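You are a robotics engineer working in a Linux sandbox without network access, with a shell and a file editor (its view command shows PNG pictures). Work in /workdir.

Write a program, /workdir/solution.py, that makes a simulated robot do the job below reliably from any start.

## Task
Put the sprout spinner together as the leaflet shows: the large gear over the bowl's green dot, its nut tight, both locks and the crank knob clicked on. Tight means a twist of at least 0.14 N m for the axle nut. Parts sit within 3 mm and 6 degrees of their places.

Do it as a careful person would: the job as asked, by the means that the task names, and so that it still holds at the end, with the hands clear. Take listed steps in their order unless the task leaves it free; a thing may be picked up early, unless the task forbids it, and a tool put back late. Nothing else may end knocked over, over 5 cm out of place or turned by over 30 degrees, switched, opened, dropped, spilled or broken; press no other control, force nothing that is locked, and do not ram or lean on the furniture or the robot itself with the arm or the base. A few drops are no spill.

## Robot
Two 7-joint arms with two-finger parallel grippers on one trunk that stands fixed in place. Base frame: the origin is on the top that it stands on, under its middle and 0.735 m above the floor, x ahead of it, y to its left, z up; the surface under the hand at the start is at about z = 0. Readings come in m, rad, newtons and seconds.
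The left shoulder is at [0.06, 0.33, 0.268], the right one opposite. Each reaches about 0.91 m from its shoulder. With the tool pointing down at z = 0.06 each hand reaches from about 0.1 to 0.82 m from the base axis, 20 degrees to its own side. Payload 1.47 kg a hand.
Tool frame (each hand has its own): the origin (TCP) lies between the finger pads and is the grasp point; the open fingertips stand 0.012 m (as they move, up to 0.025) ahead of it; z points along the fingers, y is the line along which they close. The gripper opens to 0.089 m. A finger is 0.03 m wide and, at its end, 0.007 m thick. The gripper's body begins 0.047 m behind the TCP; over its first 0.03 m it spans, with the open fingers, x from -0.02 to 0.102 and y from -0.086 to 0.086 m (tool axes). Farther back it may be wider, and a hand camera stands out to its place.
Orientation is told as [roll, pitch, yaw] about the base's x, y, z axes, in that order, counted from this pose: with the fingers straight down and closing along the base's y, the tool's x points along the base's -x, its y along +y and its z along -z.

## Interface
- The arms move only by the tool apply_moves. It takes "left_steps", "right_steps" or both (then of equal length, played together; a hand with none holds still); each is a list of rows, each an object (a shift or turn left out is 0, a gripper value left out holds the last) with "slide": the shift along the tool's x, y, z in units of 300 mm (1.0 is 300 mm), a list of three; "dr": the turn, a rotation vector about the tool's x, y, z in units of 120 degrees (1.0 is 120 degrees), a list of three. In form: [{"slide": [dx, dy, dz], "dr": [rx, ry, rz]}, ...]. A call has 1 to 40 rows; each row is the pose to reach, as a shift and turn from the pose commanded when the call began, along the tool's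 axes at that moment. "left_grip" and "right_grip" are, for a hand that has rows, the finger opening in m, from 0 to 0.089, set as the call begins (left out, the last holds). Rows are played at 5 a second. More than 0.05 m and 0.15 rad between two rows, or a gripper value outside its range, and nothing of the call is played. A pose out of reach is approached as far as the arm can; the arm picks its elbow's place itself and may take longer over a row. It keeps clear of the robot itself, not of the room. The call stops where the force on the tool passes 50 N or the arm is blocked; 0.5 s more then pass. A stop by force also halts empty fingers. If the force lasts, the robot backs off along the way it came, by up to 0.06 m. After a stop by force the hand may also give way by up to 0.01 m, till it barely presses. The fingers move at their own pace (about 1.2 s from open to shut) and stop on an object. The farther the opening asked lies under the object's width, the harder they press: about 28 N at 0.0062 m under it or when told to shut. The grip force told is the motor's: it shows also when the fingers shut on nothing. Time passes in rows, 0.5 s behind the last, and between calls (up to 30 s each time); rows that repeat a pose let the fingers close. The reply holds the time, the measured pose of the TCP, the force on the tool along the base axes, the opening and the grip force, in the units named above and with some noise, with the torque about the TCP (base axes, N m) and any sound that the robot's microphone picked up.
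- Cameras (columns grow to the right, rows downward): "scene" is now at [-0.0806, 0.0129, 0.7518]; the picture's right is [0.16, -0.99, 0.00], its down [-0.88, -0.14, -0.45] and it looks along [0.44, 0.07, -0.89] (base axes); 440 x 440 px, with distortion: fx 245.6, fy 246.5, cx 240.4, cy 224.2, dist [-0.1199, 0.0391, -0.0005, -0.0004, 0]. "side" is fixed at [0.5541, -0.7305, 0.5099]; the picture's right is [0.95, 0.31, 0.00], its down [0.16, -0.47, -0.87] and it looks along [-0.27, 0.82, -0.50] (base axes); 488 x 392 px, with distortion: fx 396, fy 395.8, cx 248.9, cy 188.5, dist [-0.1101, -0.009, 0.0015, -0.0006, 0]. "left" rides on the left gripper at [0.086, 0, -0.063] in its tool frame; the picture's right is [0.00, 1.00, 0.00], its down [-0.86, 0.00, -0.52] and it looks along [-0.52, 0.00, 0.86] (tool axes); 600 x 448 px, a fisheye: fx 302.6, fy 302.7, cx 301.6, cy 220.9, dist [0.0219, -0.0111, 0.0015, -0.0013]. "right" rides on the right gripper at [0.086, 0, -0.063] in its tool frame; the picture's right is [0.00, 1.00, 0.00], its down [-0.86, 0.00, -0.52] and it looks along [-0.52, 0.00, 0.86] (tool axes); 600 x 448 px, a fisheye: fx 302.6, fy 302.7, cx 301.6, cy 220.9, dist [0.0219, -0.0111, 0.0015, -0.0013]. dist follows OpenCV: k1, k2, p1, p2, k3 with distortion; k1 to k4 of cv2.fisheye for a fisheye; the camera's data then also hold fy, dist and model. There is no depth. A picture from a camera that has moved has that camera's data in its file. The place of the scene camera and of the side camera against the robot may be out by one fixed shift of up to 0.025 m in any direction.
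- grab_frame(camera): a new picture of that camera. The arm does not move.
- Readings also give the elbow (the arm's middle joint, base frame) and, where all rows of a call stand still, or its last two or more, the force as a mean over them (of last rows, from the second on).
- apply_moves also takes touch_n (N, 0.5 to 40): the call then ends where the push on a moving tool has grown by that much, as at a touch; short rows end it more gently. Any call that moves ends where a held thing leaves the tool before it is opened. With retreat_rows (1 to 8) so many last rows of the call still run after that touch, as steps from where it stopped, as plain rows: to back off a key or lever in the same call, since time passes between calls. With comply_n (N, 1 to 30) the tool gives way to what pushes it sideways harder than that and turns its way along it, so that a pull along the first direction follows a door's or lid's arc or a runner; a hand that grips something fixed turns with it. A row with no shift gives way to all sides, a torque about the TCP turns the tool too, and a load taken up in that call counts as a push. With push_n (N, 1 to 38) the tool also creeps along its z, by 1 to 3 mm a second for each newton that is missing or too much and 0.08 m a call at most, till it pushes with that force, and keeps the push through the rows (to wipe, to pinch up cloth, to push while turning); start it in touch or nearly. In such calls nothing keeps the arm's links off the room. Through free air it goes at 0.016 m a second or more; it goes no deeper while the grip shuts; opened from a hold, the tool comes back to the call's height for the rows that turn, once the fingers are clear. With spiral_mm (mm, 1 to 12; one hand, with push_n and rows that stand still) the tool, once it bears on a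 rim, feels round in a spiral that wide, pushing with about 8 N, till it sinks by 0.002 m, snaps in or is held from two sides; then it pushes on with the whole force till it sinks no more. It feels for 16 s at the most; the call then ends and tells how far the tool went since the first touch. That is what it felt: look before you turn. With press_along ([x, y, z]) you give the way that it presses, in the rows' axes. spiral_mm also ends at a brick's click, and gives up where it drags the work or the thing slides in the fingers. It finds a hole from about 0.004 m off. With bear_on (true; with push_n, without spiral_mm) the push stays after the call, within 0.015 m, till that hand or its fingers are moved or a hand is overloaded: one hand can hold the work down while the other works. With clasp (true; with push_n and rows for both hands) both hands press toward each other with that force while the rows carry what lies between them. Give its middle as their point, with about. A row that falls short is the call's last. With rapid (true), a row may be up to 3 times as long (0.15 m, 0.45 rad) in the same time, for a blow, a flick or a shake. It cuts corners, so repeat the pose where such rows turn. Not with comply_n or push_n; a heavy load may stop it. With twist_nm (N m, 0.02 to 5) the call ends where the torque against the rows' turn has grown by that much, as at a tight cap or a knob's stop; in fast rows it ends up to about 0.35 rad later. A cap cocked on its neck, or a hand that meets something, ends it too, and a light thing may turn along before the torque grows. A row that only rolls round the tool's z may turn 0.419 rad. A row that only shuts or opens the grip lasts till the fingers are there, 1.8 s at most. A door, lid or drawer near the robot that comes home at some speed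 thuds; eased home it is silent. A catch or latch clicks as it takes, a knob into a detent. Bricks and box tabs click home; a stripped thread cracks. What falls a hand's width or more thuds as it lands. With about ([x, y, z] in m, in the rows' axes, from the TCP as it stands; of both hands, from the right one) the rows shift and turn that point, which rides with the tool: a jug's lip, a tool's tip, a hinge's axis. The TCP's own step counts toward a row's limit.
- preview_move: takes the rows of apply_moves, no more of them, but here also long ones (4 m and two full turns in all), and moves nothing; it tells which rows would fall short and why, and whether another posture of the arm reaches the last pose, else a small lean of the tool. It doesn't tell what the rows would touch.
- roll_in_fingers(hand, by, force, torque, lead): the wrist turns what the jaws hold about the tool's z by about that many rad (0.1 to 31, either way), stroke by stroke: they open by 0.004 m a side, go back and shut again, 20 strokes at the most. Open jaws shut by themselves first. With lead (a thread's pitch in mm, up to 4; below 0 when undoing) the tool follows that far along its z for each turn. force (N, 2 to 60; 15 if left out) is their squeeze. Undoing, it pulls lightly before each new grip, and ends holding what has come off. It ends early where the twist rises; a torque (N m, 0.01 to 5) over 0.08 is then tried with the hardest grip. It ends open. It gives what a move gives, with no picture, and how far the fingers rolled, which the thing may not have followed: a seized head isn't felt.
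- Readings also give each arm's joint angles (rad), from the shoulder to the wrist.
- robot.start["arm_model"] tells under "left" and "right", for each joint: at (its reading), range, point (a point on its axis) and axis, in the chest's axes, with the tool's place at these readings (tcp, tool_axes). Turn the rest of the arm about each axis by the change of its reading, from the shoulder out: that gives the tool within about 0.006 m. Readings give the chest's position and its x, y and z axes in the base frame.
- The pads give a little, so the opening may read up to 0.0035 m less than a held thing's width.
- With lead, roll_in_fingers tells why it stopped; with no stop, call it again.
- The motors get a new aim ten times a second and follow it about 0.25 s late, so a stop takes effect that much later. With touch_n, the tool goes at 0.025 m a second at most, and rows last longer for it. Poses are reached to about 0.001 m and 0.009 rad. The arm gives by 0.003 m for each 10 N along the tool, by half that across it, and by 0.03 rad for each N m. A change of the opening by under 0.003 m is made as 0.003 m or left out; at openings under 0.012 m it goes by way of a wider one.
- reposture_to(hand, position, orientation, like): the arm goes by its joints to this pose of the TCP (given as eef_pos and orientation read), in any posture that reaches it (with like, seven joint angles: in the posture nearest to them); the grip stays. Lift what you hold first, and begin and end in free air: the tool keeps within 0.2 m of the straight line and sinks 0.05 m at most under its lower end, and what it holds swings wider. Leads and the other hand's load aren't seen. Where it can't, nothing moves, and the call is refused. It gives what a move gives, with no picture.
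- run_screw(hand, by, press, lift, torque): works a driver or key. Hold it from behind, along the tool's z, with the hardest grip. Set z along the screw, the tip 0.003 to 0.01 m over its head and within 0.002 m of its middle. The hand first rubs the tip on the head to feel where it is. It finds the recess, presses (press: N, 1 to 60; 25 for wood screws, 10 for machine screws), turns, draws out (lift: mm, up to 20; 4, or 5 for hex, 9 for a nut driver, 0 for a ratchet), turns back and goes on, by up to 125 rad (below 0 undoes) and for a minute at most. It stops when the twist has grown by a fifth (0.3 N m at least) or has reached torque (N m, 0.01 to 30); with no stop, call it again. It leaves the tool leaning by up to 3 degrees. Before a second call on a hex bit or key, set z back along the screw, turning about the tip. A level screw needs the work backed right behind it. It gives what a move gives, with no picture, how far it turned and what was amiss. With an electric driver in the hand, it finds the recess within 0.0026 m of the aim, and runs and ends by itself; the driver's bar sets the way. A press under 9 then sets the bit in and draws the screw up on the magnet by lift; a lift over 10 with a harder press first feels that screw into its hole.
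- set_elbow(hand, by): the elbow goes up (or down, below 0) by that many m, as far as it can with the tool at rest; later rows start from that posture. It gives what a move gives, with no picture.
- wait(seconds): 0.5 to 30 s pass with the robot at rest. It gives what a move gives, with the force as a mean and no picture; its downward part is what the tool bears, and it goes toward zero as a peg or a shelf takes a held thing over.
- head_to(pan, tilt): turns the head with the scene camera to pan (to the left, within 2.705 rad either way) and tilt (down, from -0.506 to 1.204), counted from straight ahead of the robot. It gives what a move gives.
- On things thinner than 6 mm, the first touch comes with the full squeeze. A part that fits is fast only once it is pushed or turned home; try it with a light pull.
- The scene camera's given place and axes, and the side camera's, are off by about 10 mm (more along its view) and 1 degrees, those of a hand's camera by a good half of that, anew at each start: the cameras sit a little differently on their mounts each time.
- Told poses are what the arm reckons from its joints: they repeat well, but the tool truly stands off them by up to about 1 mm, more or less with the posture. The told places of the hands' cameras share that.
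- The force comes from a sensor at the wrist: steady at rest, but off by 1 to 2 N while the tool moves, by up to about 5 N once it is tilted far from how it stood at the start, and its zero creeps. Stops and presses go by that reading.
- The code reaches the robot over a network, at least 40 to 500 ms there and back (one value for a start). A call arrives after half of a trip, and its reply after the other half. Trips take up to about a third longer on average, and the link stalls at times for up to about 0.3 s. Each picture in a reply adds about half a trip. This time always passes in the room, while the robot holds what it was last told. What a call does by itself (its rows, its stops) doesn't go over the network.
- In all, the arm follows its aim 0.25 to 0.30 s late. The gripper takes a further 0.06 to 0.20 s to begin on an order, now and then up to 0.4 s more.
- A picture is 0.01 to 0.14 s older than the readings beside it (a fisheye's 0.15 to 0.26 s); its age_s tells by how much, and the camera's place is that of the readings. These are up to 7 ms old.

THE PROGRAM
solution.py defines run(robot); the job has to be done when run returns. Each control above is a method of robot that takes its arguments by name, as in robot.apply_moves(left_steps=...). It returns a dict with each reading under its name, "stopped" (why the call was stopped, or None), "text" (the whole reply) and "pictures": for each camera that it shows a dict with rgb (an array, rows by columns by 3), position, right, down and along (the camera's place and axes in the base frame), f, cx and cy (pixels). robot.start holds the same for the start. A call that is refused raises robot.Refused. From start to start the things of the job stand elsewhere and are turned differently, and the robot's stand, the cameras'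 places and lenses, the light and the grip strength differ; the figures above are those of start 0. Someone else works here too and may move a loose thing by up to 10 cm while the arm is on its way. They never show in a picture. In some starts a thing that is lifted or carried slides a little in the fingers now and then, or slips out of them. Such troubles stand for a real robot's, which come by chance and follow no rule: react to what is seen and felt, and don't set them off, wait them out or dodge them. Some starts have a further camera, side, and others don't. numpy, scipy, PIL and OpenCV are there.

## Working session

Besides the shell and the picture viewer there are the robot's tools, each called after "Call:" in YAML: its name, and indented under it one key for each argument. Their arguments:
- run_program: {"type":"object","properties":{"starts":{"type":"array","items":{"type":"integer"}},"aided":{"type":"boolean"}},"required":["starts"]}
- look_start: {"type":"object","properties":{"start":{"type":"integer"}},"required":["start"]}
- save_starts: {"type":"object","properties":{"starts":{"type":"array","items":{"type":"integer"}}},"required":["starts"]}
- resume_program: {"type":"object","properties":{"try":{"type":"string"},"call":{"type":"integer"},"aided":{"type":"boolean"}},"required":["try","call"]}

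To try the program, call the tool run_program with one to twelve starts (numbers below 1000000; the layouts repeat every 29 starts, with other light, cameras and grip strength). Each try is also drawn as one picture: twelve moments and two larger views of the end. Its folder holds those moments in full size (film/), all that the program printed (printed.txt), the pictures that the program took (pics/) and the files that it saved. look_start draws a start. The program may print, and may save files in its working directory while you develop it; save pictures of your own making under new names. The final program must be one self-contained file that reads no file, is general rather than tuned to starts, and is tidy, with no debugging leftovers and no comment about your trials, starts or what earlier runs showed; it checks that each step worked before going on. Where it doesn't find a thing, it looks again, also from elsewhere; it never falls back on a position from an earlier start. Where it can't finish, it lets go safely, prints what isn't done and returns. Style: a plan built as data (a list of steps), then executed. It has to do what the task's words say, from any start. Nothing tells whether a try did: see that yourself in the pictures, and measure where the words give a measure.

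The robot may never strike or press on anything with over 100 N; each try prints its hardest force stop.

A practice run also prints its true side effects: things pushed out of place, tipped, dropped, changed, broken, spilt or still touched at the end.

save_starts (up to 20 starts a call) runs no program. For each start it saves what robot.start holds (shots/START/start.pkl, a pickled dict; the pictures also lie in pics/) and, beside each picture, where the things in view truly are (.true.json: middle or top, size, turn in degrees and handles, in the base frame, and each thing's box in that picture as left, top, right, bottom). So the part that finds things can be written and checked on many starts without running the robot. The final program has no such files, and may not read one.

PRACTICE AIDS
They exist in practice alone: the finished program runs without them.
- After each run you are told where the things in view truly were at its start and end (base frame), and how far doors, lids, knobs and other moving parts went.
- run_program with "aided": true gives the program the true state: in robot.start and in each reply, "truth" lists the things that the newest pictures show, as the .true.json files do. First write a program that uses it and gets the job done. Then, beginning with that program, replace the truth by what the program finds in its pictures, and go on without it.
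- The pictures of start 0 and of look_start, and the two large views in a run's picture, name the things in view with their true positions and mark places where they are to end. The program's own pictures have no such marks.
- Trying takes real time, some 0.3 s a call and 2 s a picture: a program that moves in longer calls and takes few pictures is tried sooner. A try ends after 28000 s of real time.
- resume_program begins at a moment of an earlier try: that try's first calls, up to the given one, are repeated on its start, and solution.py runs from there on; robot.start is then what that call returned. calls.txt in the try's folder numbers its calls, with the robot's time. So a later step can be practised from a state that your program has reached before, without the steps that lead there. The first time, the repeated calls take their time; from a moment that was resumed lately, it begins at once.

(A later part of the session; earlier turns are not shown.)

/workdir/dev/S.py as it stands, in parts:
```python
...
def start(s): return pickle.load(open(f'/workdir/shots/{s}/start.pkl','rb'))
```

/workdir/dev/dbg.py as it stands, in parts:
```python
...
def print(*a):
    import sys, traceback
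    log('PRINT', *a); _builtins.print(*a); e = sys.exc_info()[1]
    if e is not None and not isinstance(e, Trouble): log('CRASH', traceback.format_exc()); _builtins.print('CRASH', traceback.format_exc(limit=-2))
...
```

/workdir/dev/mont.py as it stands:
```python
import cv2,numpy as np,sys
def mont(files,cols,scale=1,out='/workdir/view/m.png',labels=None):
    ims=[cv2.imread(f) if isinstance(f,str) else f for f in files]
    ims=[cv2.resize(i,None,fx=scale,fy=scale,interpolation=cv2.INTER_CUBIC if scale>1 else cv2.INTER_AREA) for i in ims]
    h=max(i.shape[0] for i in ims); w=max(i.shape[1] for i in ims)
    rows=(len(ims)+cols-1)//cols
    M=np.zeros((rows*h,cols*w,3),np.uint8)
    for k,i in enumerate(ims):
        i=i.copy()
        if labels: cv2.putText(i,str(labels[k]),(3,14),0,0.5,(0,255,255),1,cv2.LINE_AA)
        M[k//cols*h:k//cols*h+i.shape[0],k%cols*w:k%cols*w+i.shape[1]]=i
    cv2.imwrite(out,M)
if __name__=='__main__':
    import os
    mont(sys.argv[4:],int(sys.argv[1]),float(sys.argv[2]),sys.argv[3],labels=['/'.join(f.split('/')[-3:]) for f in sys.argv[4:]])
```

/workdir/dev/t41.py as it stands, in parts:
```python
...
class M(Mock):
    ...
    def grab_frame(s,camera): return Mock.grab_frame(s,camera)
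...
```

```bash
cd /workdir; cat dev/src/70_motion.py
```

```text
# ---------------------------------------------------------------- moving the arms

ROW_STEP, ROW_SWING = 0.04, 0.11
GOOD_CLEARANCE, LEAST_CLEARANCE = 0.025, 0.01
SEARCH_LINES = (0.33, 0.2, 0.42)


def apart(a, b):
    """The least distance between two sets of balls."""
    between = length(a[..., :, None, :3] - b[..., None, :, :3]) - a[..., :, None, 3] - b[..., None, :, 3]
    return between.min((-1, -2))


def tightness(clearance, least, good):
    """A cost from 0 at a good clearance to 1 at the least that will do, and infinite below that."""
    return np.where(clearance < least, np.inf, ramp(clearance, good, least))


def screened(options, *tests):
    """The sum of the costs that the tests give, each test seeing only the options that are still possible."""
    cost = np.zeros(len(options))
    for test in tests:
        possible = np.isfinite(cost)
        if possible.any():
            cost[possible] += test(options[possible])
    return cost


def joint_path(stops):
    return np.concatenate([np.linspace(a, b, math.ceil(abs(b - a).max() / 0.04), endpoint=False)
                           for a, b in zip(stops, stops[1:])] + [stops[-1:]])


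class Link:
    """The robot's controls, its latest readings, and how many parts it has heard click on and not pop off again."""

    def __init__(self, robot):
        self.robot, self.reading, self.clicks = robot, robot.start, 0

    def call(self, control, **arguments):
        try:
            reply = getattr(self.robot, control)(**arguments)
        except self.robot.Refused as refusal:
            raise Blocked(f'{control} was refused: {refusal}') from refusal
        if control != 'grab_frame':
            self.reading = reply
        sounds = ' '.join(re.findall(r'heard:(.*)', reply['text']))
        self.clicks = max(self.clicks + bool(re.search('snap|click', sounds)) - ('pop' in sounds), 0)
        return reply


class Arm:
    """One arm with its gripper and camera.

    `load` is the thing it holds, by which `band`; `hold` is that thing's pose in the tool, and `grip` the tool pose
    on it that was planned. The fingers are `engaged` from their last approach to a part till they have drawn back.
    `dead_ends` are postures that the arm did not get to.
    """

    def __init__(self, name, link):
        start = link.reading
        self.name, self.link = name, link
        self.chain = Chain(start['arm_model'][name], start['chest position'], start['chest axes'])
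        self.base = self.chain.shoulder * [1, 1, 0]
        self.camera = Camera()
        self.lens = inverse(self.tool) @ told_frame(start['pictures'][name])
        self.load = self.band = self.hold = self.grip = None
        self.engaged, self.force_at_rest, self.dead_ends = False, 0.0, []

    def read(self, what):
        return np.array(self.link.reading[f'{self.name}_{what}'])

    @property
    def q(self):
        return self.read('joint angles')

    @property
    def gap(self):
        return float(np.clip(self.read('finger_gap'), 0, WIDEST))

    @property
    def tool(self):
        turned = Rotation.from_euler('xyz', self.read('orientation')).as_matrix()
        return pose(turned @ FINGERS_DOWN, self.read('eef_pos') + self.camera.offset)

    def hand(self):
        """Balls that fill the hand and what it holds, in the tool frame."""
        held = [moved_balls(self.hold, self.load.kind.skin[::3])] if self.load else []
        return np.concatenate([hand_balls(self.gap)] + held)

    def bulk(self, q):
        """A few balls that fill the whole arm and what it holds."""
        held = [[*carry(self.hold, self.load.kind.middle), self.load.kind.extent]] if self.load else []
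        hand = moved_balls(self.chain.forward(q), np.array([*HAND_BULK, *held]))
        return np.concatenate([*self.chain.balls(q), hand], -2)

    def command(self, control, **arguments):
        reply = self.link.call(control, **arguments)
        if self.load:
            thing, thing.pose = self.load, self.tool @ self.hold
            if self.gap < self.band.shut - 5 * MM:
                self.load, thing.pose, thing.fallen = None, shift(-thing.bottom * Z) @ thing.pose, True
                raise Trouble(f'the {thing.kind.name} slipped out of the fingers')
        return reply

    def play(self, poses, grip=None, **options):
        """Takes the tool through the poses, a row for each."""
        if grip is not None:
            options[f'{self.name}_grip'] = float(grip)
        ways = [untwist(inverse(self.tool) @ T).round(6) for T in poses]
        rows = [{'slide': (way[:3] / 0.3).tolist(), 'dr': (way[3:] / (120 * DEG)).tolist()} for way in ways]
        return self.command('apply_moves', **{f'{self.name}_steps': rows}, **options)

    def go(self, target, step=ROW_STEP, swing=ROW_SWING, rest=1, **options):
        """Moves the tool in a straight line. The elbow drifts meanwhile, so this is for short ways."""
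        return self.play(line(self.tool, target, step, swing) + [target] * rest, **options)

    def settle(self, target):
        """Takes up what the tool is still off a pose, and notes the force reading in free air."""
        for _ in range(2):
            if self.miss(target) > 0.6 * MM:
                self.go(target)
        self.force_at_rest = self.read('contact_force')[2]

    def feel_to(self, target, step, force):
        """Moves straight to a pose in rows of a given length, and tells whether a touch ended the move."""
        poses = line(self.tool, target, step, 0.02) + [target]
        return any(self.play(poses[i:i + 40], touch_n=force)['stopped'] for i in range(0, len(poses), 40))

    def press(self, force, poses=None, lean=np.zeros(3), **options):
        """Pushes downward with a force, on the spot or while going through some poses."""
        return self.play(poses or [self.tool] * 6, push_n=float(np.clip(force + self.force_at_rest, 1, 38)),
                         press_along=(unit(lean - Z) @ self.tool[:3, :3]).tolist(), **options)

    def reposture(self, q, target):
        """Has the robot take the arm to a posture in one go, and tells whether it agreed to."""
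        position = place_of(target) - self.camera.offset
        try:
            reply = self.command('reposture_to', hand=self.name, position=position.tolist(),
                                 orientation=euler_angles(target[:3, :3] @ FINGERS_DOWN), like=q.tolist())
        except Blocked:
            return False
        if reply['stopped'] or self.miss(target) > 8 * MM:
            raise Blocked(f'the {self.name} arm was stopped on its way: {reply["stopped"]}')
        if abs(self.q - q)[3:].max() > 0.8:
            raise Blocked(f'the {self.name} arm took another posture than it was asked to')
        return True

    def swing_to(self, q, target, halvings=4):
        """Moves the joints evenly to a posture, in shorter legs where the tool would stray far or the robot refuses."""
        tcp, leg = place_of(self.chain.forward(np.linspace(self.q, q, 9))), abs(q - self.q).max()
        bulge, sag = length(tcp - np.linspace(tcp[0], tcp[-1], 9)).max(), min(tcp[[0, -1], 2]) - tcp[:, 2].min()
        direct = bulge < 0.12 and sag < 0.03 and leg < math.pi
        if direct and self.reposture(q, target):
            return
        if direct and leg < 1 or not halvings:
            raise Blocked(f'the robot finds no way for the {self.name} arm')
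        halfway = (self.q + q) / 2
        self.swing_to(halfway, self.chain.forward(halfway), halvings - 1)
        self.swing_to(q, target, halvings - 1)

    def follow(self, stops, target=None):
        for q in stops[1:-1]:
            if min(abs(q - self.q).max(), abs(q - stops[-1]).max()) > 0.03:
                self.dead_ends.append(q)
                self.swing_to(q, self.chain.forward(q))
                self.dead_ends.pop()
        self.swing_to(stops[-1], self.chain.forward(stops[-1]) if target is None else target)

    def miss(self, target):
        """How far the tool stands off a pose, a turn counting by what it does 0.05 m away."""
        way = untwist(inverse(self.tool) @ target)
        return length(way[:3]) + 0.05 * length(way[3:])

    def set_fingers(self, gap):
        return self.play([self.tool], grip=gap)

    def facing(self, target, distance, azimuth, pitch):
        """The tool poses that put the target in the middle of the hand camera's picture."""
        R = turn(Z, azimuth) @ turn(Y, pitch) @ FINGERS_DOWN
        return pose(R, target - R @ carry(self.lens, distance * Z)).reshape(-1, 4, 4)

    def raised(self, q, height):
        tool = self.chain.forward(q)
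        above = q if tool[2, 3] >= height else self.chain.posture(shift(Z * (height - tool[2, 3])) @ tool)
        return above if above is not None and abs(above - q).max() < 1.5 else None

    def resting(self, azimuth, radius, height, like):
        """A posture with the fingers down and the last joint as in `like`."""
        q = self.chain.posture(pose(turn(Z, math.pi) @ FINGERS_DOWN, self.base + radius * X + height * Z))
        return np.r_[q[0] + azimuth * self.chain.axis[0, 2], q[1:6], like[6]]

    def routes(self, goal):
        """Lists of postures that lead to the goal, the plainest first."""
        start, middle = self.q, (self.q + goal) / 2
        ends = [angle_about(Z, X, place_of(self.chain.forward(q)) - self.base) for q in (start, goal)]
        detours = [[]] + [[self.resting(np.mean(ends), *via, middle)] for via in ((0.42, 0.3), (0.32, 0.36))]
        detours += [[self.resting(azimuth, *via, q) for azimuth, q in zip(ends, (start, goal))]
                    for via in ((0.42, 0.3), (0.55, 0.33), (0.3, 0.3))]
        for detour in detours:
            for leave, arrive in ((0, 0), (0.18, 0), (0, 0.18), (0.18, 0.18), (0.25, 0.25), (0.33, 0.33)):
                stops = [start, self.raised(start, leave), *detour, self.raised(goal, arrive), goal]
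                if all(q is not None and all(abs(q - dead).max() > 0.05 for dead in self.dead_ends)
                       for q in stops[1:-1]):
                    yield stops


class Workspace:
    """Both arms and all that they must keep clear of."""

    def __init__(self, robot):
        self.link = Link(robot)
        self.arms = [Arm(name, self.link) for name in ('left', 'right')]
        self.fixtures = [Thing(POLE, pose())] + [Thing(FLANGE, shift(arm.base)) for arm in self.arms]
        self.columns = np.concatenate([arm.chain.column for arm in self.arms])
        self.keep_out = np.concatenate([arm.chain.keep_out for arm in self.arms])
        self.boards, self.parts, self.room = [], [], None
        self.mounted, self.overview, self.setbacks, self.empty_places = [], [], [], []
        self.start_balls, self.dice = self.robot_balls(), np.random.default_rng(0)
        self.search_lines, self.failures = itertools.cycle(SEARCH_LINES), 0

    def tightness(self, clearance, least, good):
        """As the function of that name, but making do with less room the more often the present step has failed."""
        return tightness(clearance, least * max(0.8 ** self.failures, 0.4), good)

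    @property
    def loose(self):
        return [thing for thing in self.parts if thing not in self.mounted]

    @property
    def clicks_wanted(self):
        return sum(thing.kind in CLICKING for thing in self.mounted)

    def mounted_part(self, kind):
        return next(thing for thing in self.mounted if thing.kind is kind)

    def on_spinner(self, thing):
        return bool(self.mounted) and thing.middle[2] > 0.03 and (
            length((thing.middle - self.mounted[0].middle)[:2]) < 0.115)

    def other(self, arm):
        return self.arms[arm is self.arms[0]]

    def robot_balls(self):
        return np.concatenate([self.columns, POLE_BALLS] + [group for arm in self.arms for group in (
            [[*arm.base, 0.06]], *arm.chain.balls(arm.q), moved_balls(arm.tool, hand_balls(arm.gap)))])

    def clearance(self, balls, ignore=(), far=FAR):
        """How far sets of balls stay from the table and all that stands on it, up to `far`."""
        points, radii = balls[..., :3].reshape(-1, 3), balls[..., 3].ravel()
        distance, reach = np.minimum(points[:, 2], self.room.distance(points)), radii.max() + far
        low, high = points.min(0) - reach, points.max(0) + reach
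        for thing in self.fixtures + self.boards + self.parts:
            lowest, highest = thing.box
            if thing not in ignore and (lowest < high).all() and (highest > low).all():
                near = np.flatnonzero(points[:, 2] - radii < highest[2] + far)
                near = near[length(points[near] - np.clip(points[near], lowest, highest)) < radii[near] + far]
                local = carry(inverse(thing.pose), points[near])
                distance[near] = np.minimum(distance[near], thing.kind.distance(local))
        return np.minimum((distance - radii).reshape(balls.shape[:-1]).min(-1), far)

    def arm_clearance(self, arm, q, gap):
        """How far an arm stays from the room, from both columns and from itself.

        The robot keeps its fingers out of a wider zone round the columns, whose edge counts as the least clearance.
        """
        (inner, outer), tool = arm.chain.balls(q), arm.chain.forward(q)
        hand, fingers = moved_balls(tool, hand_balls(gap)[::2]), moved_balls(tool, finger_balls(gap))
        other = self.other(arm).chain
        shoulder = np.r_[other.column, [[*other.shoulder, 0.08]]]
        return np.min([self.clearance(outer, [arm.load]), apart(outer, shoulder), apart(hand, shoulder),
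                       apart(hand, arm.chain.column), apart(hand, inner),
                       apart(fingers, self.keep_out) + LEAST_CLEARANCE], 0)

    def posture_clearance(self, arm, q):
        hand = moved_balls(arm.chain.forward(q), arm.hand())
        return np.minimum(self.clearance(hand, [arm.load]), self.arm_clearance(arm, q, arm.gap))

    def route_clearance(self, arm, stops, avoid=None):
        """The least clearance along a route, leaving aside the stretches that just lead out of a tight end."""
        path = joint_path(stops)
        clearance = self.posture_clearance(arm, path)
        if avoid is not None:
            clearance = np.minimum(clearance, apart(arm.bulk(path), avoid))
        tcp = place_of(arm.chain.forward(path))
        eased = np.min([clearance[end] - 2 * MM + 0.15 * length(tcp - tcp[end]) for end in (0, -1)], 0)
        return clearance[clearance < eased].min(initial=FAR)

    def free_routes(self, arm, goal, avoid=None):
        """The plain routes with good clearance, then those with just enough, and then roundabout ones."""
        tight = []
        for stops in arm.routes(goal):
            clearance = self.route_clearance(arm, stops, avoid)
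            if clearance > GOOD_CLEARANCE:
                yield stops
            elif clearance > LEAST_CLEARANCE:
                tight.append((-clearance, len(tight), stops))
        yield from (stops for _, _, stops in sorted(tight))
        exits = [self.ways_out(arm, q, avoid) for q in (arm.q, goal)]
        detours = [[arm.q, *vias, goal] for vias in itertools.product(*exits)]
        for stops in sorted(detours, key=lambda stops: abs(np.diff(stops, axis=0)).max(1).sum())[:80]:
            if self.route_clearance(arm, stops, avoid) > LEAST_CLEARANCE:
                yield stops

    def ways_out(self, arm, end, avoid):
        """Some roomy postures ahead of the robot, picked at random, that a given one leads to."""
        spread = np.linspace(0.15, 1.2, 300)[:, None] * [1, 1, 0, 1, 1, 1, 0.5]
        q = end + spread * self.dice.normal(size=spread.shape)
        ahead = (q[:, 0] < max(end[0], 1.5)) & (q[:, 1] > -1.25) & (place_of(arm.chain.forward(q))[:, 0] > 0)
        q = q[np.isfinite(arm.chain.strain(q)) & ahead]
        q = q[self.posture_clearance(arm, q) > 0.045]
        return [via for via in q[::1 + len(q) // 40] if self.route_clearance(arm, [end, via], avoid) > LEAST_CLEARANCE]

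    def make_way(self, idle, swept):
        """Parks the idle arm where the working one, sweeping through these balls, will not come."""
        if apart(idle.bulk(idle.q), swept) > 0.04:
            return True
        working, side = self.other(idle), np.sign(idle.base[1])
        spots = [idle.resting(side * azimuth * DEG, radius, height, idle.q) for azimuth in range(-30, 110, 15)
                 for radius, height in ((0.3, 0.36), (0.42, 0.36), (0.3, 0.55))]
        spots = np.array([q for q in (*spots, idle.raised(idle.q, 0.4)) if q is not None])
        room = apart(idle.bulk(spots), swept)
        merit = np.minimum(room, 0.2) - 0.04 * abs(spots - idle.q).max(1)
        good = np.flatnonzero((room > 5 * MM) & (self.posture_clearance(idle, spots) > GOOD_CLEARANCE))
        for q in spots[good[np.argsort(-merit[good])][:4]]:
            for stops in self.free_routes(idle, q, working.bulk(working.q)):
                idle.follow(stops)
                return True
        return False

    def travel(self, arm, target, then=()):
        """Takes an arm to a tool pose, with room to go on to the poses `then`. A pose that it fails at is noted."""
        self.setbacks.append((arm, target))
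        goal, *onward = arm.chain.postures(np.array([target, *then]))
        if not np.isfinite([goal, *onward]).all():
            raise Blocked(f'the {arm.name} arm does not reach there')
        for stops in itertools.islice(self.free_routes(arm, goal), 4):
            swept = arm.bulk(np.array([*joint_path(stops)[::3], goal, *onward])).reshape(-1, 4)
            if self.make_way(self.other(arm), swept):
                arm.follow(stops, target)
                self.setbacks.pop()
                return
        raise Blocked(f'the {arm.name} arm has no free way')

    def misgivings(self, arm, tools):
        """A cost for tool poses that resemble those at which the arm has failed."""
        cost = np.zeros(len(tools))
        for _, failed in filter(lambda setback: setback[0] is arm, self.setbacks):
            off = tools - failed
            cost += 3 * np.exp(-(length(place_of(off)) / 0.1) ** 2 - (off[:, :3, :3] ** 2).sum((1, 2)))
        return cost

    def effort(self, arm, tools):
        """A cost for bringing the arm to each of these tool poses; infinite where it cannot be there."""
        def posture_cost(q):
            cramp = self.tightness(self.posture_clearance(arm, q), LEAST_CLEARANCE, 0.04)
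            return 0.25 * abs(q - arm.q).max(1) + 2 * cramp

        return screened(arm.chain.postures(tools), arm.chain.strain, posture_cost)

    def reach_best(self, options, then=lambda tool: []):
        """Takes an arm to the cheapest that it can get to of some tool poses, given as (arm, poses, costs)."""
        choices = [(arm, tools, costs + self.effort(arm, tools)) for arm, tools, costs in options]
        for _ in range(4):
            ranked = [(arm, tools, costs + self.misgivings(arm, tools)) for arm, tools, costs in choices]
            arm, tools, costs = min(ranked, key=lambda choice: choice[2].min())
            if np.isfinite(costs.min()):
                with contextlib.suppress(Blocked):
                    self.travel(arm, tools[costs.argmin()], then(tools[costs.argmin()]))
                    return arm
        raise Blocked('no arm gets to where it is needed')

    def open_hand(self, arm):
        """Opens the fingers wide, unless a thing or the robot itself is in their way."""
        fingers = moved_balls(arm.tool, finger_balls(WIDEST))
        if arm.gap < WIDEST - 2 * MM and self.clearance(fingers) > 2 * MM and apart(fingers, self.keep_out) > 0:
            arm.set_fingers(WIDEST)

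    def snap(self, arm):
        picture = self.link.call('grab_frame', camera=arm.name)['pictures'][arm.name]
        return View(picture, arm.camera, self.robot_balls())
```

```bash
cd /workdir; cat dev/src/80_looking.py; cat dev/src/20_kinematics.py
```

```text
# ---------------------------------------------------------------- looking

TABLE_LOW, TABLE_HIGH = np.array([-0.06, -1.05]), np.array([0.66, 1.05])
SURE, LIKELY, PLAUSIBLE = 0.42, 0.33, 0.27
STRAIGHT_DOWN = 0.54
SEARCH_RADIUS = 0.13
END_TESTS = {LOCK: hole_evidence, LARGE_GEAR: pin_evidence}


def from_above(directions):
    return 2 * ramp(directions[:, 2], 0.99, 0.8) + 3 * ramp(directions[:, 2], 0.8, 0.5)


def from_aside(views, point, elevation=52 * DEG):
    """A cost for directions of view that prefers a slant and a new side."""
    def cost(directions):
        nearest = np.max([directions @ unit(view.eye - point) for view in views], 0)
        stale = ramp(nearest, math.cos(40 * DEG), math.cos(15 * DEG))
        return 3 * abs(np.arcsin(directions[:, 2]) - elevation) + 6 * stale
    return cost


def from_near(direction):
    return lambda directions: 8 * (1 - directions @ unit(direction))


def facing_wall(outward):
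    return lambda directions: 20 * ramp(directions @ outward, 0.55, 0.05)


def look_at(space, point, distance, preference, thing=None):
    """A picture of a point from whichever free hand gets one most easily, with a `preference` for where from."""
    options = []
    for arm, farther in itertools.product([arm for arm in space.arms if not arm.load], (0, 0.05, 0.11, 0.17)):
        tools = arm.facing(point, distance + farther, circle(18)[:, None], STRAIGHT_DOWN + 0.27 * np.arange(-3, 3))
        directions = unit(place_of(tools @ arm.lens) - point)
        sight = point + directions[:, None] * np.linspace(0.03, distance, 12)[:, None]
        sight = np.concatenate([sight, np.zeros(sight.shape[:-1] + (1,))], -1)
        free = np.minimum(space.clearance(sight, [thing]), apart(sight, space.columns))
        whim = min(space.failures, 3) * space.dice.random(len(tools))
        options.append((arm, tools, preference(directions) + 15 * farther + 3 * ramp(free, 0.012, 0) + whim))
    arm = space.reach_best(options)
    space.open_hand(arm)
    return space.snap(arm)


def view_of(space, thing, view):
    """The view less all that may hide the thing: parts mounted after it, and others that are nearer to the camera."""
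    below = (space.mounted if space.on_spinner(thing) else []) + [thing]
    below = below[:below.index(thing) + 1]
    hiders = [other for other in space.parts if other not in below and (
        other in space.mounted and thing in space.mounted
        or length(other.middle - view.eye) < length(thing.middle - view.eye))]
    bowl = next((other for other in below if other.kind is BOWL), None)
    return view.without(hiders, bowl if bowl is not thing and thing.middle[2] < BOWL.height + 0.01 else None)


def look_twice(space, thing):
    """A picture of a thing from above and one from aside."""
    distance = 0.15 + 0.6 * thing.kind.radius
    views = [look_at(space, thing.middle, distance, from_above, thing)]
    return views + [look_at(space, thing.middle, distance, from_aside(views, thing.middle), thing)]


def photograph_table(space):
    """Overlapping pictures of the whole table from the hands, along a line ahead of the robot, each time another."""
    ahead, span, views = next(space.search_lines), GROUND[space.room.table][:, 1], []
    for aside in (0.42, 0.2, 0, -0.2, -0.42):
        point = np.array([ahead, (span.min() + span.max()) / 2 + aside, 0])
        azimuths = (np.arange(-40, 41, 20) + np.array([[0], [180]])).reshape(-1, 1) * DEG
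        options = [(arm, arm.facing(point, 0.44, azimuths, np.array([0.4, STRAIGHT_DOWN])), 0) for arm in space.arms]
        with contextlib.suppress(Blocked):
            views.append(space.snap(space.reach_best(options)))
            views[-1].learn_cast(WORK_STRIP)
    if len(views) < 3:
        raise Trouble('the hands get too few pictures of the table')
    return views


def nearest_views(views, point):
    around = point + 0.03 * heading(circle(8))
    return sorted(views, key=lambda view: length(view.eye - point) + 1 - view.sees(around).mean())


def promise(space, kind, place):
    """From 0 to 1: less for a place inside something else, behind the arms, or where a close look found nothing."""
    looks = sum(length((place - empty)[:2]) < 0.03 for empty in space.empty_places)
    free = ramp(space.room.distance(place[None])[0], -0.012, 0.025) if kind.small else 1
    return space.room.admits(kind, place) * free * ramp(place[0], 0, 0.06) * 0.25 ** looks


def take_stock(space, kind):
    """Lists one more loose part of a kind, at a rough pose, if one shows in the pictures of the whole table."""
    views = [view.without(space.parts) for view in space.overview]
    candidates = sorted([(likeness * promise(space, kind, place), place) for likeness, place in
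                         sightings(kind, views, TABLE_LOW, TABLE_HIGH)[:12]], key=lambda candidate: -candidate[0])
    best, best_merit = None, 0.015
    for likeness, place in candidates[:4 if kind.small else 8]:
        if likeness * 0.8 > best_merit:
            found = recognise(kind, place, nearest_views(views, place)[:1], space.boards)
            merit = likeness * found.quality ** 0.7 * (kind.small or kind.colour != 'white' or found.quality > 0.24)
            if merit > best_merit:
                best, best_merit = found, merit
    if best:
        space.parts.append(Thing(kind, best.pose))


def chart_table(space):
    """Finds the boards and the missing parts in the pictures of the whole table, and charts what else stands there."""
    missing = list(PARTS)
    for thing in space.parts:
        missing.remove(thing.kind)
    space.boards = space.boards or find_boards(space.overview, TABLE_LOW, TABLE_HIGH)
    for kind in [kind for kind in missing if not kind.small]:
        take_stock(space, kind)
    space.room = Room(space.overview, space.parts + space.boards, space.room)
    for kind in [kind for kind in missing if kind.small]:
        take_stock(space, kind)


def search_table(space):
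    """Strikes off the loose parts that have no tries left, and looks over the table if any part is missing."""
    for thing in space.loose:
        if thing.tries <= 0:
            space.parts.remove(thing)
            space.empty_places += [thing.middle] * (not thing.certain)
    if space.room and not space.room.rough and len(space.parts) < len(PARTS):
        space.overview = photograph_table(space)
        chart_table(space)


def first_look(space):
    """Charts the room from the pictures at the start, and then the table from the hands."""
    cameras = {arm.name: arm.camera for arm in space.arms}
    views = [View(picture, cameras.get(name) or Camera(), space.start_balls)
             for name, picture in space.link.robot.start['pictures'].items()]
    for view in views:
        view.learn_cast(WORK_STRIP)
    space.room = Room(views, [])
    for arm in space.arms:
        arm.set_fingers(WIDEST)
    space.overview = photograph_table(space)
    chart_table(space)


def calibrate(space, arm, bowl):
    """Learns how a hand's camera sits on its mount, from pictures of the bowl taken while the hand turns above it."""
    out = (bowl.middle - arm.base) * [1, 1, 0]
    place = arm.base + unit(out) * np.clip(length(out), 0.3, 0.6) + 0.215 * Z
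    azimuths = angle_about(Z, X, -out) + np.array([-2.3, -0.77, 0.77, 2.3]) * np.sign(arm.q[6] or 1)
    stops = [pose(turn(Z, azimuth + np.array([0, -0.2, 0.2])) @ FINGERS_DOWN, place) for azimuth in azimuths]
    views = []
    for tools in stops + [arm.facing(place_of(bowl.pose) + BOWL.height * Z, 0.17, circle(12), STRAIGHT_DOWN)]:
        with contextlib.suppress(Blocked):
            views.append(space.snap(space.reach_best([(arm, tools, 0)])))
    far = [view for view in space.overview if view.camera is arm.camera]
    for group, reaches in ((views, (16, 12, 8, 6, 5)), (views + far, (3, 2, 2, 1.5))):
        bowl.pose = fit(BOWL, bowl.pose, group, slack(8, 0, 0, 5), reaches, camera=arm.camera).pose
        for view in views + far:
            view.mask_robot()
    if len(views) < 3 or min(fit(BOWL, bowl.pose, [view], slack(0.5), (2, 2)).quality for view in views) < PLAUSIBLE:
        arm.camera.mount = pose()
        raise Lost(bowl, f'the {arm.name} camera does not show it where it was')
    return place_of(fit(BOWL, bowl.pose, views, slack(8, 0, 0, 5), FINE).pose)


def calibrate_cameras(space):
    """Calibrates both hands, shifts their told places till they agree on the bowl, and charts the table anew."""
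    bowl = next_part(space, BOWL)
    places = np.array([calibrate(space, arm, bowl) for arm in space.arms])
    if length(places[0] - places[1]) > 6 * MM:
        raise Lost(bowl, 'the hands do not agree on where it is')
    for arm, place in zip(space.arms, places):
        arm.camera.offset = places.mean(0) - place
    space.parts, space.boards = [bowl], []
    chart_table(space)


def next_part(space, kind, near=np.zeros(3)):
    """The loose part of a kind nearest to a place. One that is not on the table may have fallen into the spinner."""
    if not any(thing.kind is kind for thing in space.loose):
        if not space.mounted:
            raise Trouble(f'the {kind.name} is not in sight')
        space.parts.append(Thing(kind, shift(0.05 * Z) @ space.mounted[0].pose, fallen=True))
    return min([thing for thing in space.loose if thing.kind is kind], key=lambda thing: length(thing.middle - near))


def fits_nearby(space, thing, views):
    """Fits of a loose part: where it was last seen, anywhere near on the table, and then in or on the spinner."""
    kind, middle = thing.kind, thing.middle
    if thing.bottom > 3 * BOARD_TOP or space.on_spinner(thing):
        yield refine(kind, thing.pose, [view_of(space, thing, view) for view in views], slack(3, 4, 8, 10))
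    others = [other for other in space.parts if other is not thing]
    table = [view.without([other for other in others if other.kind is kind
                           or length(other.middle - view.eye) < length(middle - view.eye)]) for view in views]
    level = min(middle[2], BOARD_TOP + kind.extent) + 3 * MM if kind.height < 0.05 else None
    places = [place for _, place in sightings(kind, table, middle - SEARCH_RADIUS, middle + SEARCH_RADIUS, level)[:3]]
    places.sort(key=lambda place: length(place - middle))
    if not places or length((places[0] - middle)[:2]) > 5 * MM:
        places.insert(0, middle)
    for place in places:
        yield recognise(kind, place, table, space.boards)
    if len(views) > 1 and space.mounted and length((middle - space.mounted[0].middle)[:2]) < 0.1 + SEARCH_RADIUS:
        hiders = [other for other in others if other.kind is kind or other not in space.mounted]
        yield recognise_aloft(kind, space.mounted[0].middle, [view.without(hiders) for view in views])


def best_nearby(space, thing, views):
    """The first sure fit of a loose part or, failing one, the best."""
    best = Fit(thing.pose)
    for found in fits_nearby(space, thing, views):
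        if found.quality > best.quality and space.room.admits(thing.kind, carry(found.pose, thing.kind.middle)):
            best = found
        if best.quality > SURE:
            break
    return best


def check_neighbours(space, thing, views):
    """Brings the poses of the loose parts round a thing up to date."""
    for other in space.loose:
        if other is not thing and length(other.middle - thing.middle) < 0.2:
            showing = [view for view in views if view_of(space, other, view).sees(other.middle)[0]]
            if showing and max(coverage(other.kind, other.pose, view) for view in showing) < 0.3:
                found = best_nearby(space, other, showing)
                if found.quality > SURE:
                    other.pose = found.pose


def locate(space, thing):
    """Sets a loose part's pose from close pictures, looking from farther off while it does not show."""
    kind, distance = thing.kind, 0.15 + 0.6 * thing.kind.radius
    needed = PLAUSIBLE if kind.colour == 'black' or space.failures > 3 else LIKELY
    for wider in (0.14 * thing.fallen, 0.1, 0):
        views = []
        for _ in range(2):
            preference = from_aside(views, thing.middle) if views else from_above
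            views.append(look_at(space, thing.middle, distance + wider, preference, thing))
            found = best_nearby(space, thing, views)
            if found.quality > PLAUSIBLE:
                thing.pose, wider = found.pose, 0
        thing.fallen = False
        if found.quality > needed and all(
                fit(kind, thing.pose, [view_of(space, thing, view)], slack(0.5, 0.5), (2, 2)).quality > 0.18
                for view in views):
            thing.certain = found.quality > SURE
            check_neighbours(space, thing, views)
            return tell_ends_apart(space, thing, views) if kind in END_TESTS else None
    raise Lost(thing, 'it is not where it was seen')


def tell_ends_apart(space, thing, views):
    """Turns a part's pose end for end if its ends show the other way round, looking along it while in doubt."""
    kind = thing.kind
    for _ in range(3):
        showing = [view_of(space, thing, view) for view in views]
        evidence = END_TESTS[kind](kind, thing.pose, showing)
        if evidence < -0.4:
            over = turned_over(kind, thing.pose)
            thing.pose = turned_to_marks(kind, over, showing) if kind.marks else over
        if abs(evidence) > 0.4:
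            return
        axis, fresh = axis_of(thing.pose), from_aside(views, thing.middle, 40 * DEG)
        views.append(look_at(space, thing.middle, 0.15, lambda d: fresh(d) + 8 * (1 - abs(d @ axis)), thing))
    raise Trouble(f'the ends of the {kind.name} cannot be told apart')


def dot_place(T):
    """Where a pose of the bowl has the green dot, and the way that its wall faces there."""
    return carry(T, GREEN_DOT), unit(-T[:3, 1] - 0.18 * Z)


def dot_evidence(space, bowl, T, view):
    """Up to 1 where a view shows the green dot where this pose of the bowl has it, down to -1 where it shows none."""
    spot, outward = dot_place(T)
    view = view.without([thing for thing in space.parts if thing is not bowl and dot(thing.middle - spot, outward) > 0])
    patch = carry(T, GREEN_DOT + np.array(list(itertools.product(range(-6, 7, 2), [0], range(-6, 7, 2)))) * MM)
    green = ramp((sample(view.colour('green'), view.project(patch)) > 0.5).mean(), 0.02, 0.2)
    facing = unit(view.eye - spot) @ outward
    return view.sees(patch).all() * (green * ramp(facing, 0, 0.1) - (1 - green) * ramp(facing, 0.1, 0.4))


def find_green_dot(space):
    """Finds the bowl, with its pose turned so that the green dot is where GREEN_DOT says."""
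    bowl = next_part(space, BOWL)
    locate(space, bowl)
    near, far = sorted([bowl.pose, bowl.pose @ spin(Z, math.pi)], key=lambda T: carry(T, GREEN_DOT)[0])
    evidence = 0
    for T, sign in ((near, 1), (far, -1)):
        spot, outward = dot_place(T)
        view = look_at(space, spot, 0.18, facing_wall(outward), bowl)
        if fit(BOWL, T, [view], slack(1, 0, 0, 1), FINE).quality < 0.2:
            raise Trouble('the bowl is not where it was seen')
        evidence += sign * dot_evidence(space, bowl, T, view)
        if evidence > 0.6:
            break
    if abs(evidence) < 0.6:
        raise Trouble('the green dot does not show on either side of the bowl')
    bowl.pose, space.mounted = near if evidence > 0 else far, [bowl]
# ---------------------------------------------------------------- the robot's shape and kinematics

FINGERS_DOWN = np.diag([-1.0, 1.0, -1.0])
WIDEST = 0.0888
PAD_HALF_WIDTH, PAD_LENGTH = 15 * MM, 32 * MM
JOINT_MARGINS = np.array([0.08, 0.08, 0.08, 0.04, 0.08, 0.08, 0.15])

# Balls that fill a finger: x, outward from the pad, back from the tip, radius (mm).
FINGER = [(x, out, 0.2, 0.2) for x in (-14.8, 14.8) for out in (0.8, 6.8)]
FINGER += [(x, 3.5, back, 3.5) for back in (3.5, 11) for x in (-11.5, -6, 0, 6, 11.5)]
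FINGER += [(x, 6, back, 6) for back in (21, 29, 37) for x in (-9, 0, 9)]
FINGER += [(x, *ball) for ball in ((9, 45, 9), (17, 55, 10), (26, 65, 11), (30, 75, 12)) for x in (-9, 9)]
# Balls that fill the gripper's body, its plug and its camera: x, y, z in the tool frame, radius (mm).
BODY = [(0, y, -76, 26) for y in (-30, 0, 30)] + [(0, y, z, 38) for y in (-22, 22) for z in (-110, -140)]
BODY += [(0, 0, -175, 46), (0, 0, -215, 48), (0, 0, -255, 50), (50, 0, -100, 18)]
BODY += [(-47, y, z, 15) for y in (-8, 8) for z in (-89, -108)]
BODY += [(x, y, z, 14) for x in (78, 94) for y in (-10, 10) for z in (-66, -88)]
HAND_BULK = np.array([(0, 0, -20, 65), (30, 0, -85, 90), (0, 0, -170, 60), (0, 0, -240, 60)]) * MM


def fingertip(gap):
    """How far the tips stand ahead of the TCP: the fingers swing on links as they open."""
    return math.sqrt(0.055 ** 2 - (gap / 2 - 0.009) ** 2) - 0.0297


def finger_balls(gap):
    x, out, back, radius = np.array(FINGER).T * MM
    return np.concatenate([np.c_[x, side * (gap / 2 + out), fingertip(gap) - back, radius] for side in (-1, 1)])


def hand_balls(*gaps):
    return np.concatenate([np.array(BODY) * MM] + [finger_balls(gap) for gap in gaps])


def moved_balls(T, balls):
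    centres = carry(T, balls[:, :3])
    return np.concatenate([centres, np.broadcast_to(balls[:, 3:], centres.shape[:-1] + (1,))], -1)


class Chain:
    """Kinematics of one arm. The inverse keeps the elbow upright over the line from shoulder to wrist."""

    def __init__(self, model, chest, axes):
        axes = np.array(axes)
        self.low, self.high = np.array(model['range']).T
        self.low[5] = 0  # The arm finds no way back from a wrist bent the other way.
        self.point = np.array(chest) + np.array(model['point']) @ axes
        self.axis = unit(np.array(model['axis']) @ axes)
        self.tool = pose(Rotation.from_matrix((np.array(model['tool_axes']) @ axes).T).as_matrix(),
                         np.array(chest) + np.array(model['tcp']) @ axes)
        to_zero = np.array(self.links(-np.array(model['at'])))
        self.point = apply(to_zero[:, :3, :3], self.point) + place_of(to_zero)
        self.axis, self.tool = apply(to_zero[:, :3, :3], self.axis), to_zero[6] @ self.tool
        self.shoulder, _, upper, elbow, wrist, _, _ = self.point
        fore = wrist + dot(elbow - wrist, self.axis[4]) * self.axis[4]
        self.column = np.array([[*self.shoulder[:2], z, 0.058] for z in np.linspace(0.03, self.shoulder[2], 7)])
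        self.keep_out = np.array([[*self.shoulder[:2], z, 0.084] for z in np.linspace(0.054, self.shoulder[2], 7)])
        out = self.axis[1] * np.sign(self.axis[1] @ self.shoulder)
        self.inner = [(1, self.shoulder + t * (upper - self.shoulder) - aside * out, 0.06)
                      for t, aside in ((0, 0), (0, 0.07), (0.3, 0.06), (0.45, 0), (0.7, 0))]
        self.outer = [(2, elbow + aside * out, 0.05) for aside in (-0.052, 0, 0.052)]
        self.outer += [(2, self.shoulder + 0.85 * (upper - self.shoulder) - 0.02 * out, 0.055)]
        self.outer += [(3, (elbow + fore) / 2 + 0.15 * (wrist - fore) + 0.065 * out, 0.04)]
        self.outer += [(3, fore + t * (wrist - fore) + aside * out, 0.055)
                       for t, aside in ((0.3, 0.035), (0.35, 0), (0.6, 0), (0.8, 0))]
        self.outer += [(4, wrist + aside * out, 0.05) for aside in (-0.02, 0.04)]

    def links(self, q):
        """For postures q, each link's motion away from the zero posture."""
        motions = [about(self.point[j], spin(self.axis[j], q[..., j])) for j in range(7)]
        return list(itertools.accumulate(motions, np.matmul))

    def forward(self, q):
        return self.links(q)[6] @ self.tool

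    def balls(self, q):
        """Balls that fill the upper arm, and balls that fill the arm from the elbow to the wrist."""
        links = self.links(q)
        return [np.concatenate([moved_balls(links[j], np.r_[p, r][None]) for j, p, r in group], -2)
                for group in (self.inner, self.outer)]

    def solve(self, tools, q7):
        """The postures that bring the wrist to its place for given last joints, and by how much each is askew."""
        a, (S, _, _, E, W, _, G) = self.axis, self.point
        hand = tools @ inverse(self.tool) @ about(G, spin(a[6], -q7))
        reach, pitch_axis, roll_axis = carry(hand, W) - S, hand[..., :3, :3] @ a[5], hand[..., :3, :3] @ a[6]
        with np.errstate(invalid='ignore'):
            bend = np.arccos((dot(reach, reach) - dot(W - E, W - E) - dot(E - S, E - S))
                             / (2 * length(W - E) * length(E - S)))
        q4 = angle_about(a[3], W - E, E - S) % (2 * math.pi) + bend
        q1 = angle_about(a[0], E - S, reach)
        q2 = angle_about(a[1], turn(a[3], q4) @ (W - E) + E - S, apply(turn(a[0], -q1), reach))
        to_forearm = turn(a[3], -q4) @ turn(a[1], -q2) @ turn(a[0], -q1)
        pitch_axis, roll_axis = apply(to_forearm, pitch_axis), apply(to_forearm, roll_axis)
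        q5 = angle_about(a[4], a[5], pitch_axis)
        q6 = angle_about(a[5], a[6], apply(turn(a[4], -q5), roll_axis))
        return np.stack(np.broadcast_arrays(q1, q2, 0, q4, q5, q6, q7), -1), pitch_axis @ a[4]

    def strain(self, q):
        """How awkward postures are: wrist twisted or behind the pole, arm stretched, joints near their ends.

        Out of the joints' range it is infinite.
        """
        room = np.minimum(q - self.low, self.high - q)
        strain = 0.3 * q[..., 4] ** 2 + 6 * ramp(q[..., 0], 1.45, 1.9) + 3 * ramp(q[..., 3], 1.0, 0.4) ** 2
        strain += 2 * (ramp(room, 0.35, 0) ** 2).sum(-1)
        return np.where((room > JOINT_MARGINS).all(-1) & (abs(q[..., 4]) < 2), strain, np.inf)

    def postures(self, tools):
        """The easiest posture for each tool pose; NaN where there is none."""
        q7 = np.linspace(self.low[6], self.high[6], 33)
        askew = self.solve(tools[:, None], q7)[1]
        which, at = np.nonzero(askew[:, :-1] * askew[:, 1:] < 0)
        before, after = askew[which, at], askew[which, at + 1]
        found, askew = self.solve(tools[which], q7[at] + (q7[1] - q7[0]) * before / (before - after))
        strain, best = np.where(abs(askew) < 0.01, self.strain(found), np.inf), np.full((len(tools), 7), np.nan)
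        for i in np.argsort(-strain):
            if np.isfinite(strain[i]):
                best[which[i]] = found[i]
        return best

    def posture(self, tool):
        q = self.postures(tool[None])[0]
        return q if np.isfinite(q).all() else None
```

```bash
cd /workdir; cat runs/034_start168/printed.txt; grep -n -i "block" runs/034_start168/calls.txt | head; sed -n 1,5p runs/034_start168/calls.txt; wc -l runs/034_start168/calls.txt; cat dev/t120.py; cat dev/P.py
```

```text
basket onto the centre pin: the left arm was stopped on its way: stopped (left hand): the arm was blocked (forearm on something outside); the commanded pose is now the measured one
The spinner is put together.
1 1.3 s apply_moves
2 2.3 s apply_moves
3 4.1 s reposture_to
4 4.4 s grab_frame
5 6.9 s reposture_to
426 runs/034_start168/calls.txt
import sys,glob,cv2,numpy as np
from mont import mont
d='/workdir/runs/'+sys.argv[1].replace('_','_start')+'/pics/'
fs=[f for f in sorted(glob.glob(d+'*.png')) if int(sys.argv[2])<=int(f.split('/')[-1][:3])<=int(sys.argv[3])]
ims=[]
for f in fs:
    im=cv2.resize(cv2.imread(f)[:390,60:540],(320,260),interpolation=cv2.INTER_AREA); cv2.putText(im,f.split('/')[-1][:5],(3,15),0,.5,(0,255,255),1); ims.append(im)
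while len(ims)%5: ims.append(ims[0]*0)
cv2.imwrite('/workdir/view/m.png',np.vstack([np.hstack(ims[i:i+5]) for i in range(0,len(ims),5)]))
"""Views from the pics folder of a plain run."""
from D import *
import json
ST=start(0); W0=Workspace(FakeRobot(ST))
class Plain:
    def __init__(s,name,bowl=None,calib=()):
        s.dir='/workdir/runs/'+name.replace('_','_start')+'/pics/'; s.cams={h:Camera() for h in ('left','right')}; s.cache={}
        s.files={int(f.split('/')[-1][:3]):f for f in sorted(glob.glob(s.dir+'*.png')) if not f.split('/')[-1].startswith('000')}
        ks=sorted(s.files); s.survey=[s.view(k) for k in ks[:5]]
        for v in s.survey: v.learn_cast(WORK_STRIP)
        f=f'/tmp/pcal_{name}.pkl'
        if bowl is not None and not os.path.exists(f):
            for h,c in s.cams.items():
                vs=[s.view(k) for k in (calib or ks[5:15]) if s.view(k).cam==h]
                r=fit(BOWL,bowl,vs,slack(3,0,0,2),(16,12,8,6,5,3,2,2,1.5),camera=c); print(h,len(vs),r.quality,untwist(c.mount)*1000)
            pickle.dump({h:c.mount for h,c in s.cams.items()},open(f,'wb'))
        if os.path.exists(f):
            for h,m in pickle.load(open(f,'rb')).items(): s.cams[h].mount=m
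    def view(s,k,gap=WIDEST):
        if k not in s.cache:
            f=s.files[k]; p=json.load(open(f[:-3]+'json')); p['rgb']=np.ascontiguousarray(cv2.imread(f)[:,:,::-1]); h=f.split('_')[-1][:-4]
            tool=told_frame(p)@inverse(W0.arms[h=='right'].lens)
            v=View(p,s.cams[h],np.concatenate([W0.columns,POLE_BALLS,moved_balls(tool,hand_balls(gap))])); v.cam,v.k,v.tool=h,k,tool; s.cache[k]=v
        return s.cache[k]
```

```bash
cd /workdir; sed -n 40,110p runs/034_start168/calls.txt | tr '\n' ';'; echo; ls runs/034_start168/ runs/034_start168/film; ls runs/034_start168/pics | grep png | sed -n 1,45p | tr '\n' ' '; cat runs/034_start168/pics/000_left.json | head -c 900
```

```text
40 77.0 s grab_frame;41 78.6 s reposture_to;42 80.5 s reposture_to;43 82.1 s reposture_to;44 84.6 s reposture_to;45 84.8 s grab_frame;46 86.6 s reposture_to;47 88.6 s reposture_to;48 88.8 s grab_frame;49 92.2 s reposture_to;50 95.3 s reposture_to;51 95.6 s grab_frame;52 99.4 s apply_moves;53 101.1 s reposture_to;54 103.3 s reposture_to;55 107.0 s reposture_to;56 109.3 s reposture_to;57 112.3 s reposture_to;58 114.5 s reposture_to;59 117.4 s reposture_to;60 120.4 s reposture_to;61 121.5 s reposture_to;62 121.8 s grab_frame;63 124.5 s reposture_to;64 127.7 s reposture_to;65 130.8 s reposture_to;66 131.0 s grab_frame;67 133.9 s apply_moves;68 135.1 s reposture_to;69 136.3 s reposture_to;70 136.5 s grab_frame;71 139.9 s apply_moves;72 142.3 s apply_moves;73 143.5 s apply_moves;74 144.7 s apply_moves;75 146.1 s apply_moves;76 147.6 s apply_moves;77 150.3 s apply_moves;78 151.8 s reposture_to;79 154.1 s reposture_to;80 155.1 s reposture_to;81 155.4 s grab_frame;82 156.8 s apply_moves;83 161.6 s apply_moves;84 165.2 s apply_moves;85 167.2 s apply_moves;86 169.2 s apply_moves;87 171.2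 s apply_moves;88 173.2 s apply_moves;89 175.0 s apply_moves;90 178.6 s apply_moves;91 180.4 s apply_moves;92 182.7 s reposture_to;93 184.6 s reposture_to;94 186.3 s reposture_to;95 189.2 s reposture_to;96 191.8 s apply_moves;97 192.0 s grab_frame;98 193.7 s reposture_to;99 195.5 s reposture_to;100 197.5 s reposture_to;101 198.6 s reposture_to;102 198.9 s grab_frame;103 201.2 s reposture_to;104 201.5 s grab_frame;105 204.3 s reposture_to;106 206.4 s reposture_to;107 206.6 s grab_frame;108 211.0 s apply_moves;109 212.7 s reposture_to;110 215.2 s reposture_to;
runs/034_start168/:
calls.txt
film
film.png
pics
printed.txt
solution.py

runs/034_start168/film:
00_0s.png
01_49s.png
02_79s.png
03_122s.png
04_175s.png
05_218s.png
06_306s.png
07_379s.png
08_523s.png
09_749s.png
10_856s.png
11_997s.png
000_left.png 000_right.png 000_scene.png 000_side.png 004_left.png 007_left.png 009_left.png 013_right.png 015_right.png 019_left.png 022_left.png 024_left.png 027_left.png 029_left.png 034_right.png 037_right.png 039_right.png 042_right.png 044_right.png 047_right.png 049_right.png 056_left.png 059_left.png 063_right.png 078_right.png 083_right.png 087_right.png 100_right.png 120_left.png 126_right.png 128_left.png 132_right.png 139_left.png 150_left.png 168_right.png 172_left.png 174_right.png 176_right.png 181_right.png 193_right.png 207_right.png 211_left.png 214_left.png 221_right.png 224_right.png {"position": [0.2966, 0.0801, 0.3987], "right": [0.0016, 1.0, 0.0018], "down": [0.8557, -0.0022, 0.5176], "along": [0.5176, 0.0007, -0.8557], "f": 302.6, "cx": 301.6, "cy": 220.9, "fy": 302.7, "dist": [0.0219, -0.0111, 0.0015, -0.0013], "model": "fisheye", "age_s": 0.19}
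```

View /workdir/runs/034_start168/film.png

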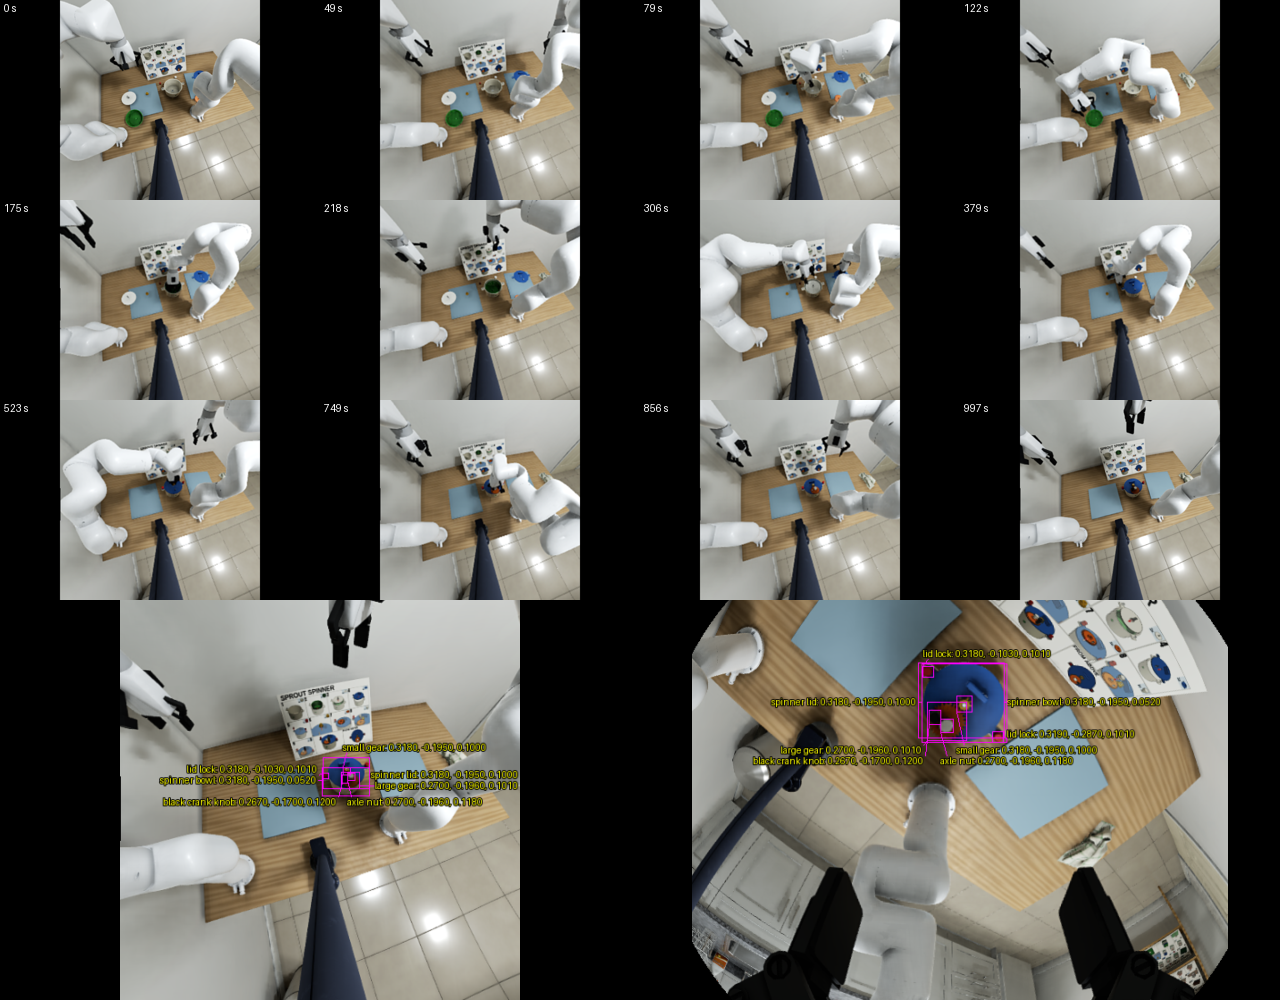

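```bash
cd /workdir; cp solution.py dev/solution_034.py; cat > solution.py <<'EOF'
def run(robot):
    print(robot.start['text'])
    for c in ('scene', 'right'):
        robot.grab_frame(camera=c)
EOF
```

```text
(no output)
```

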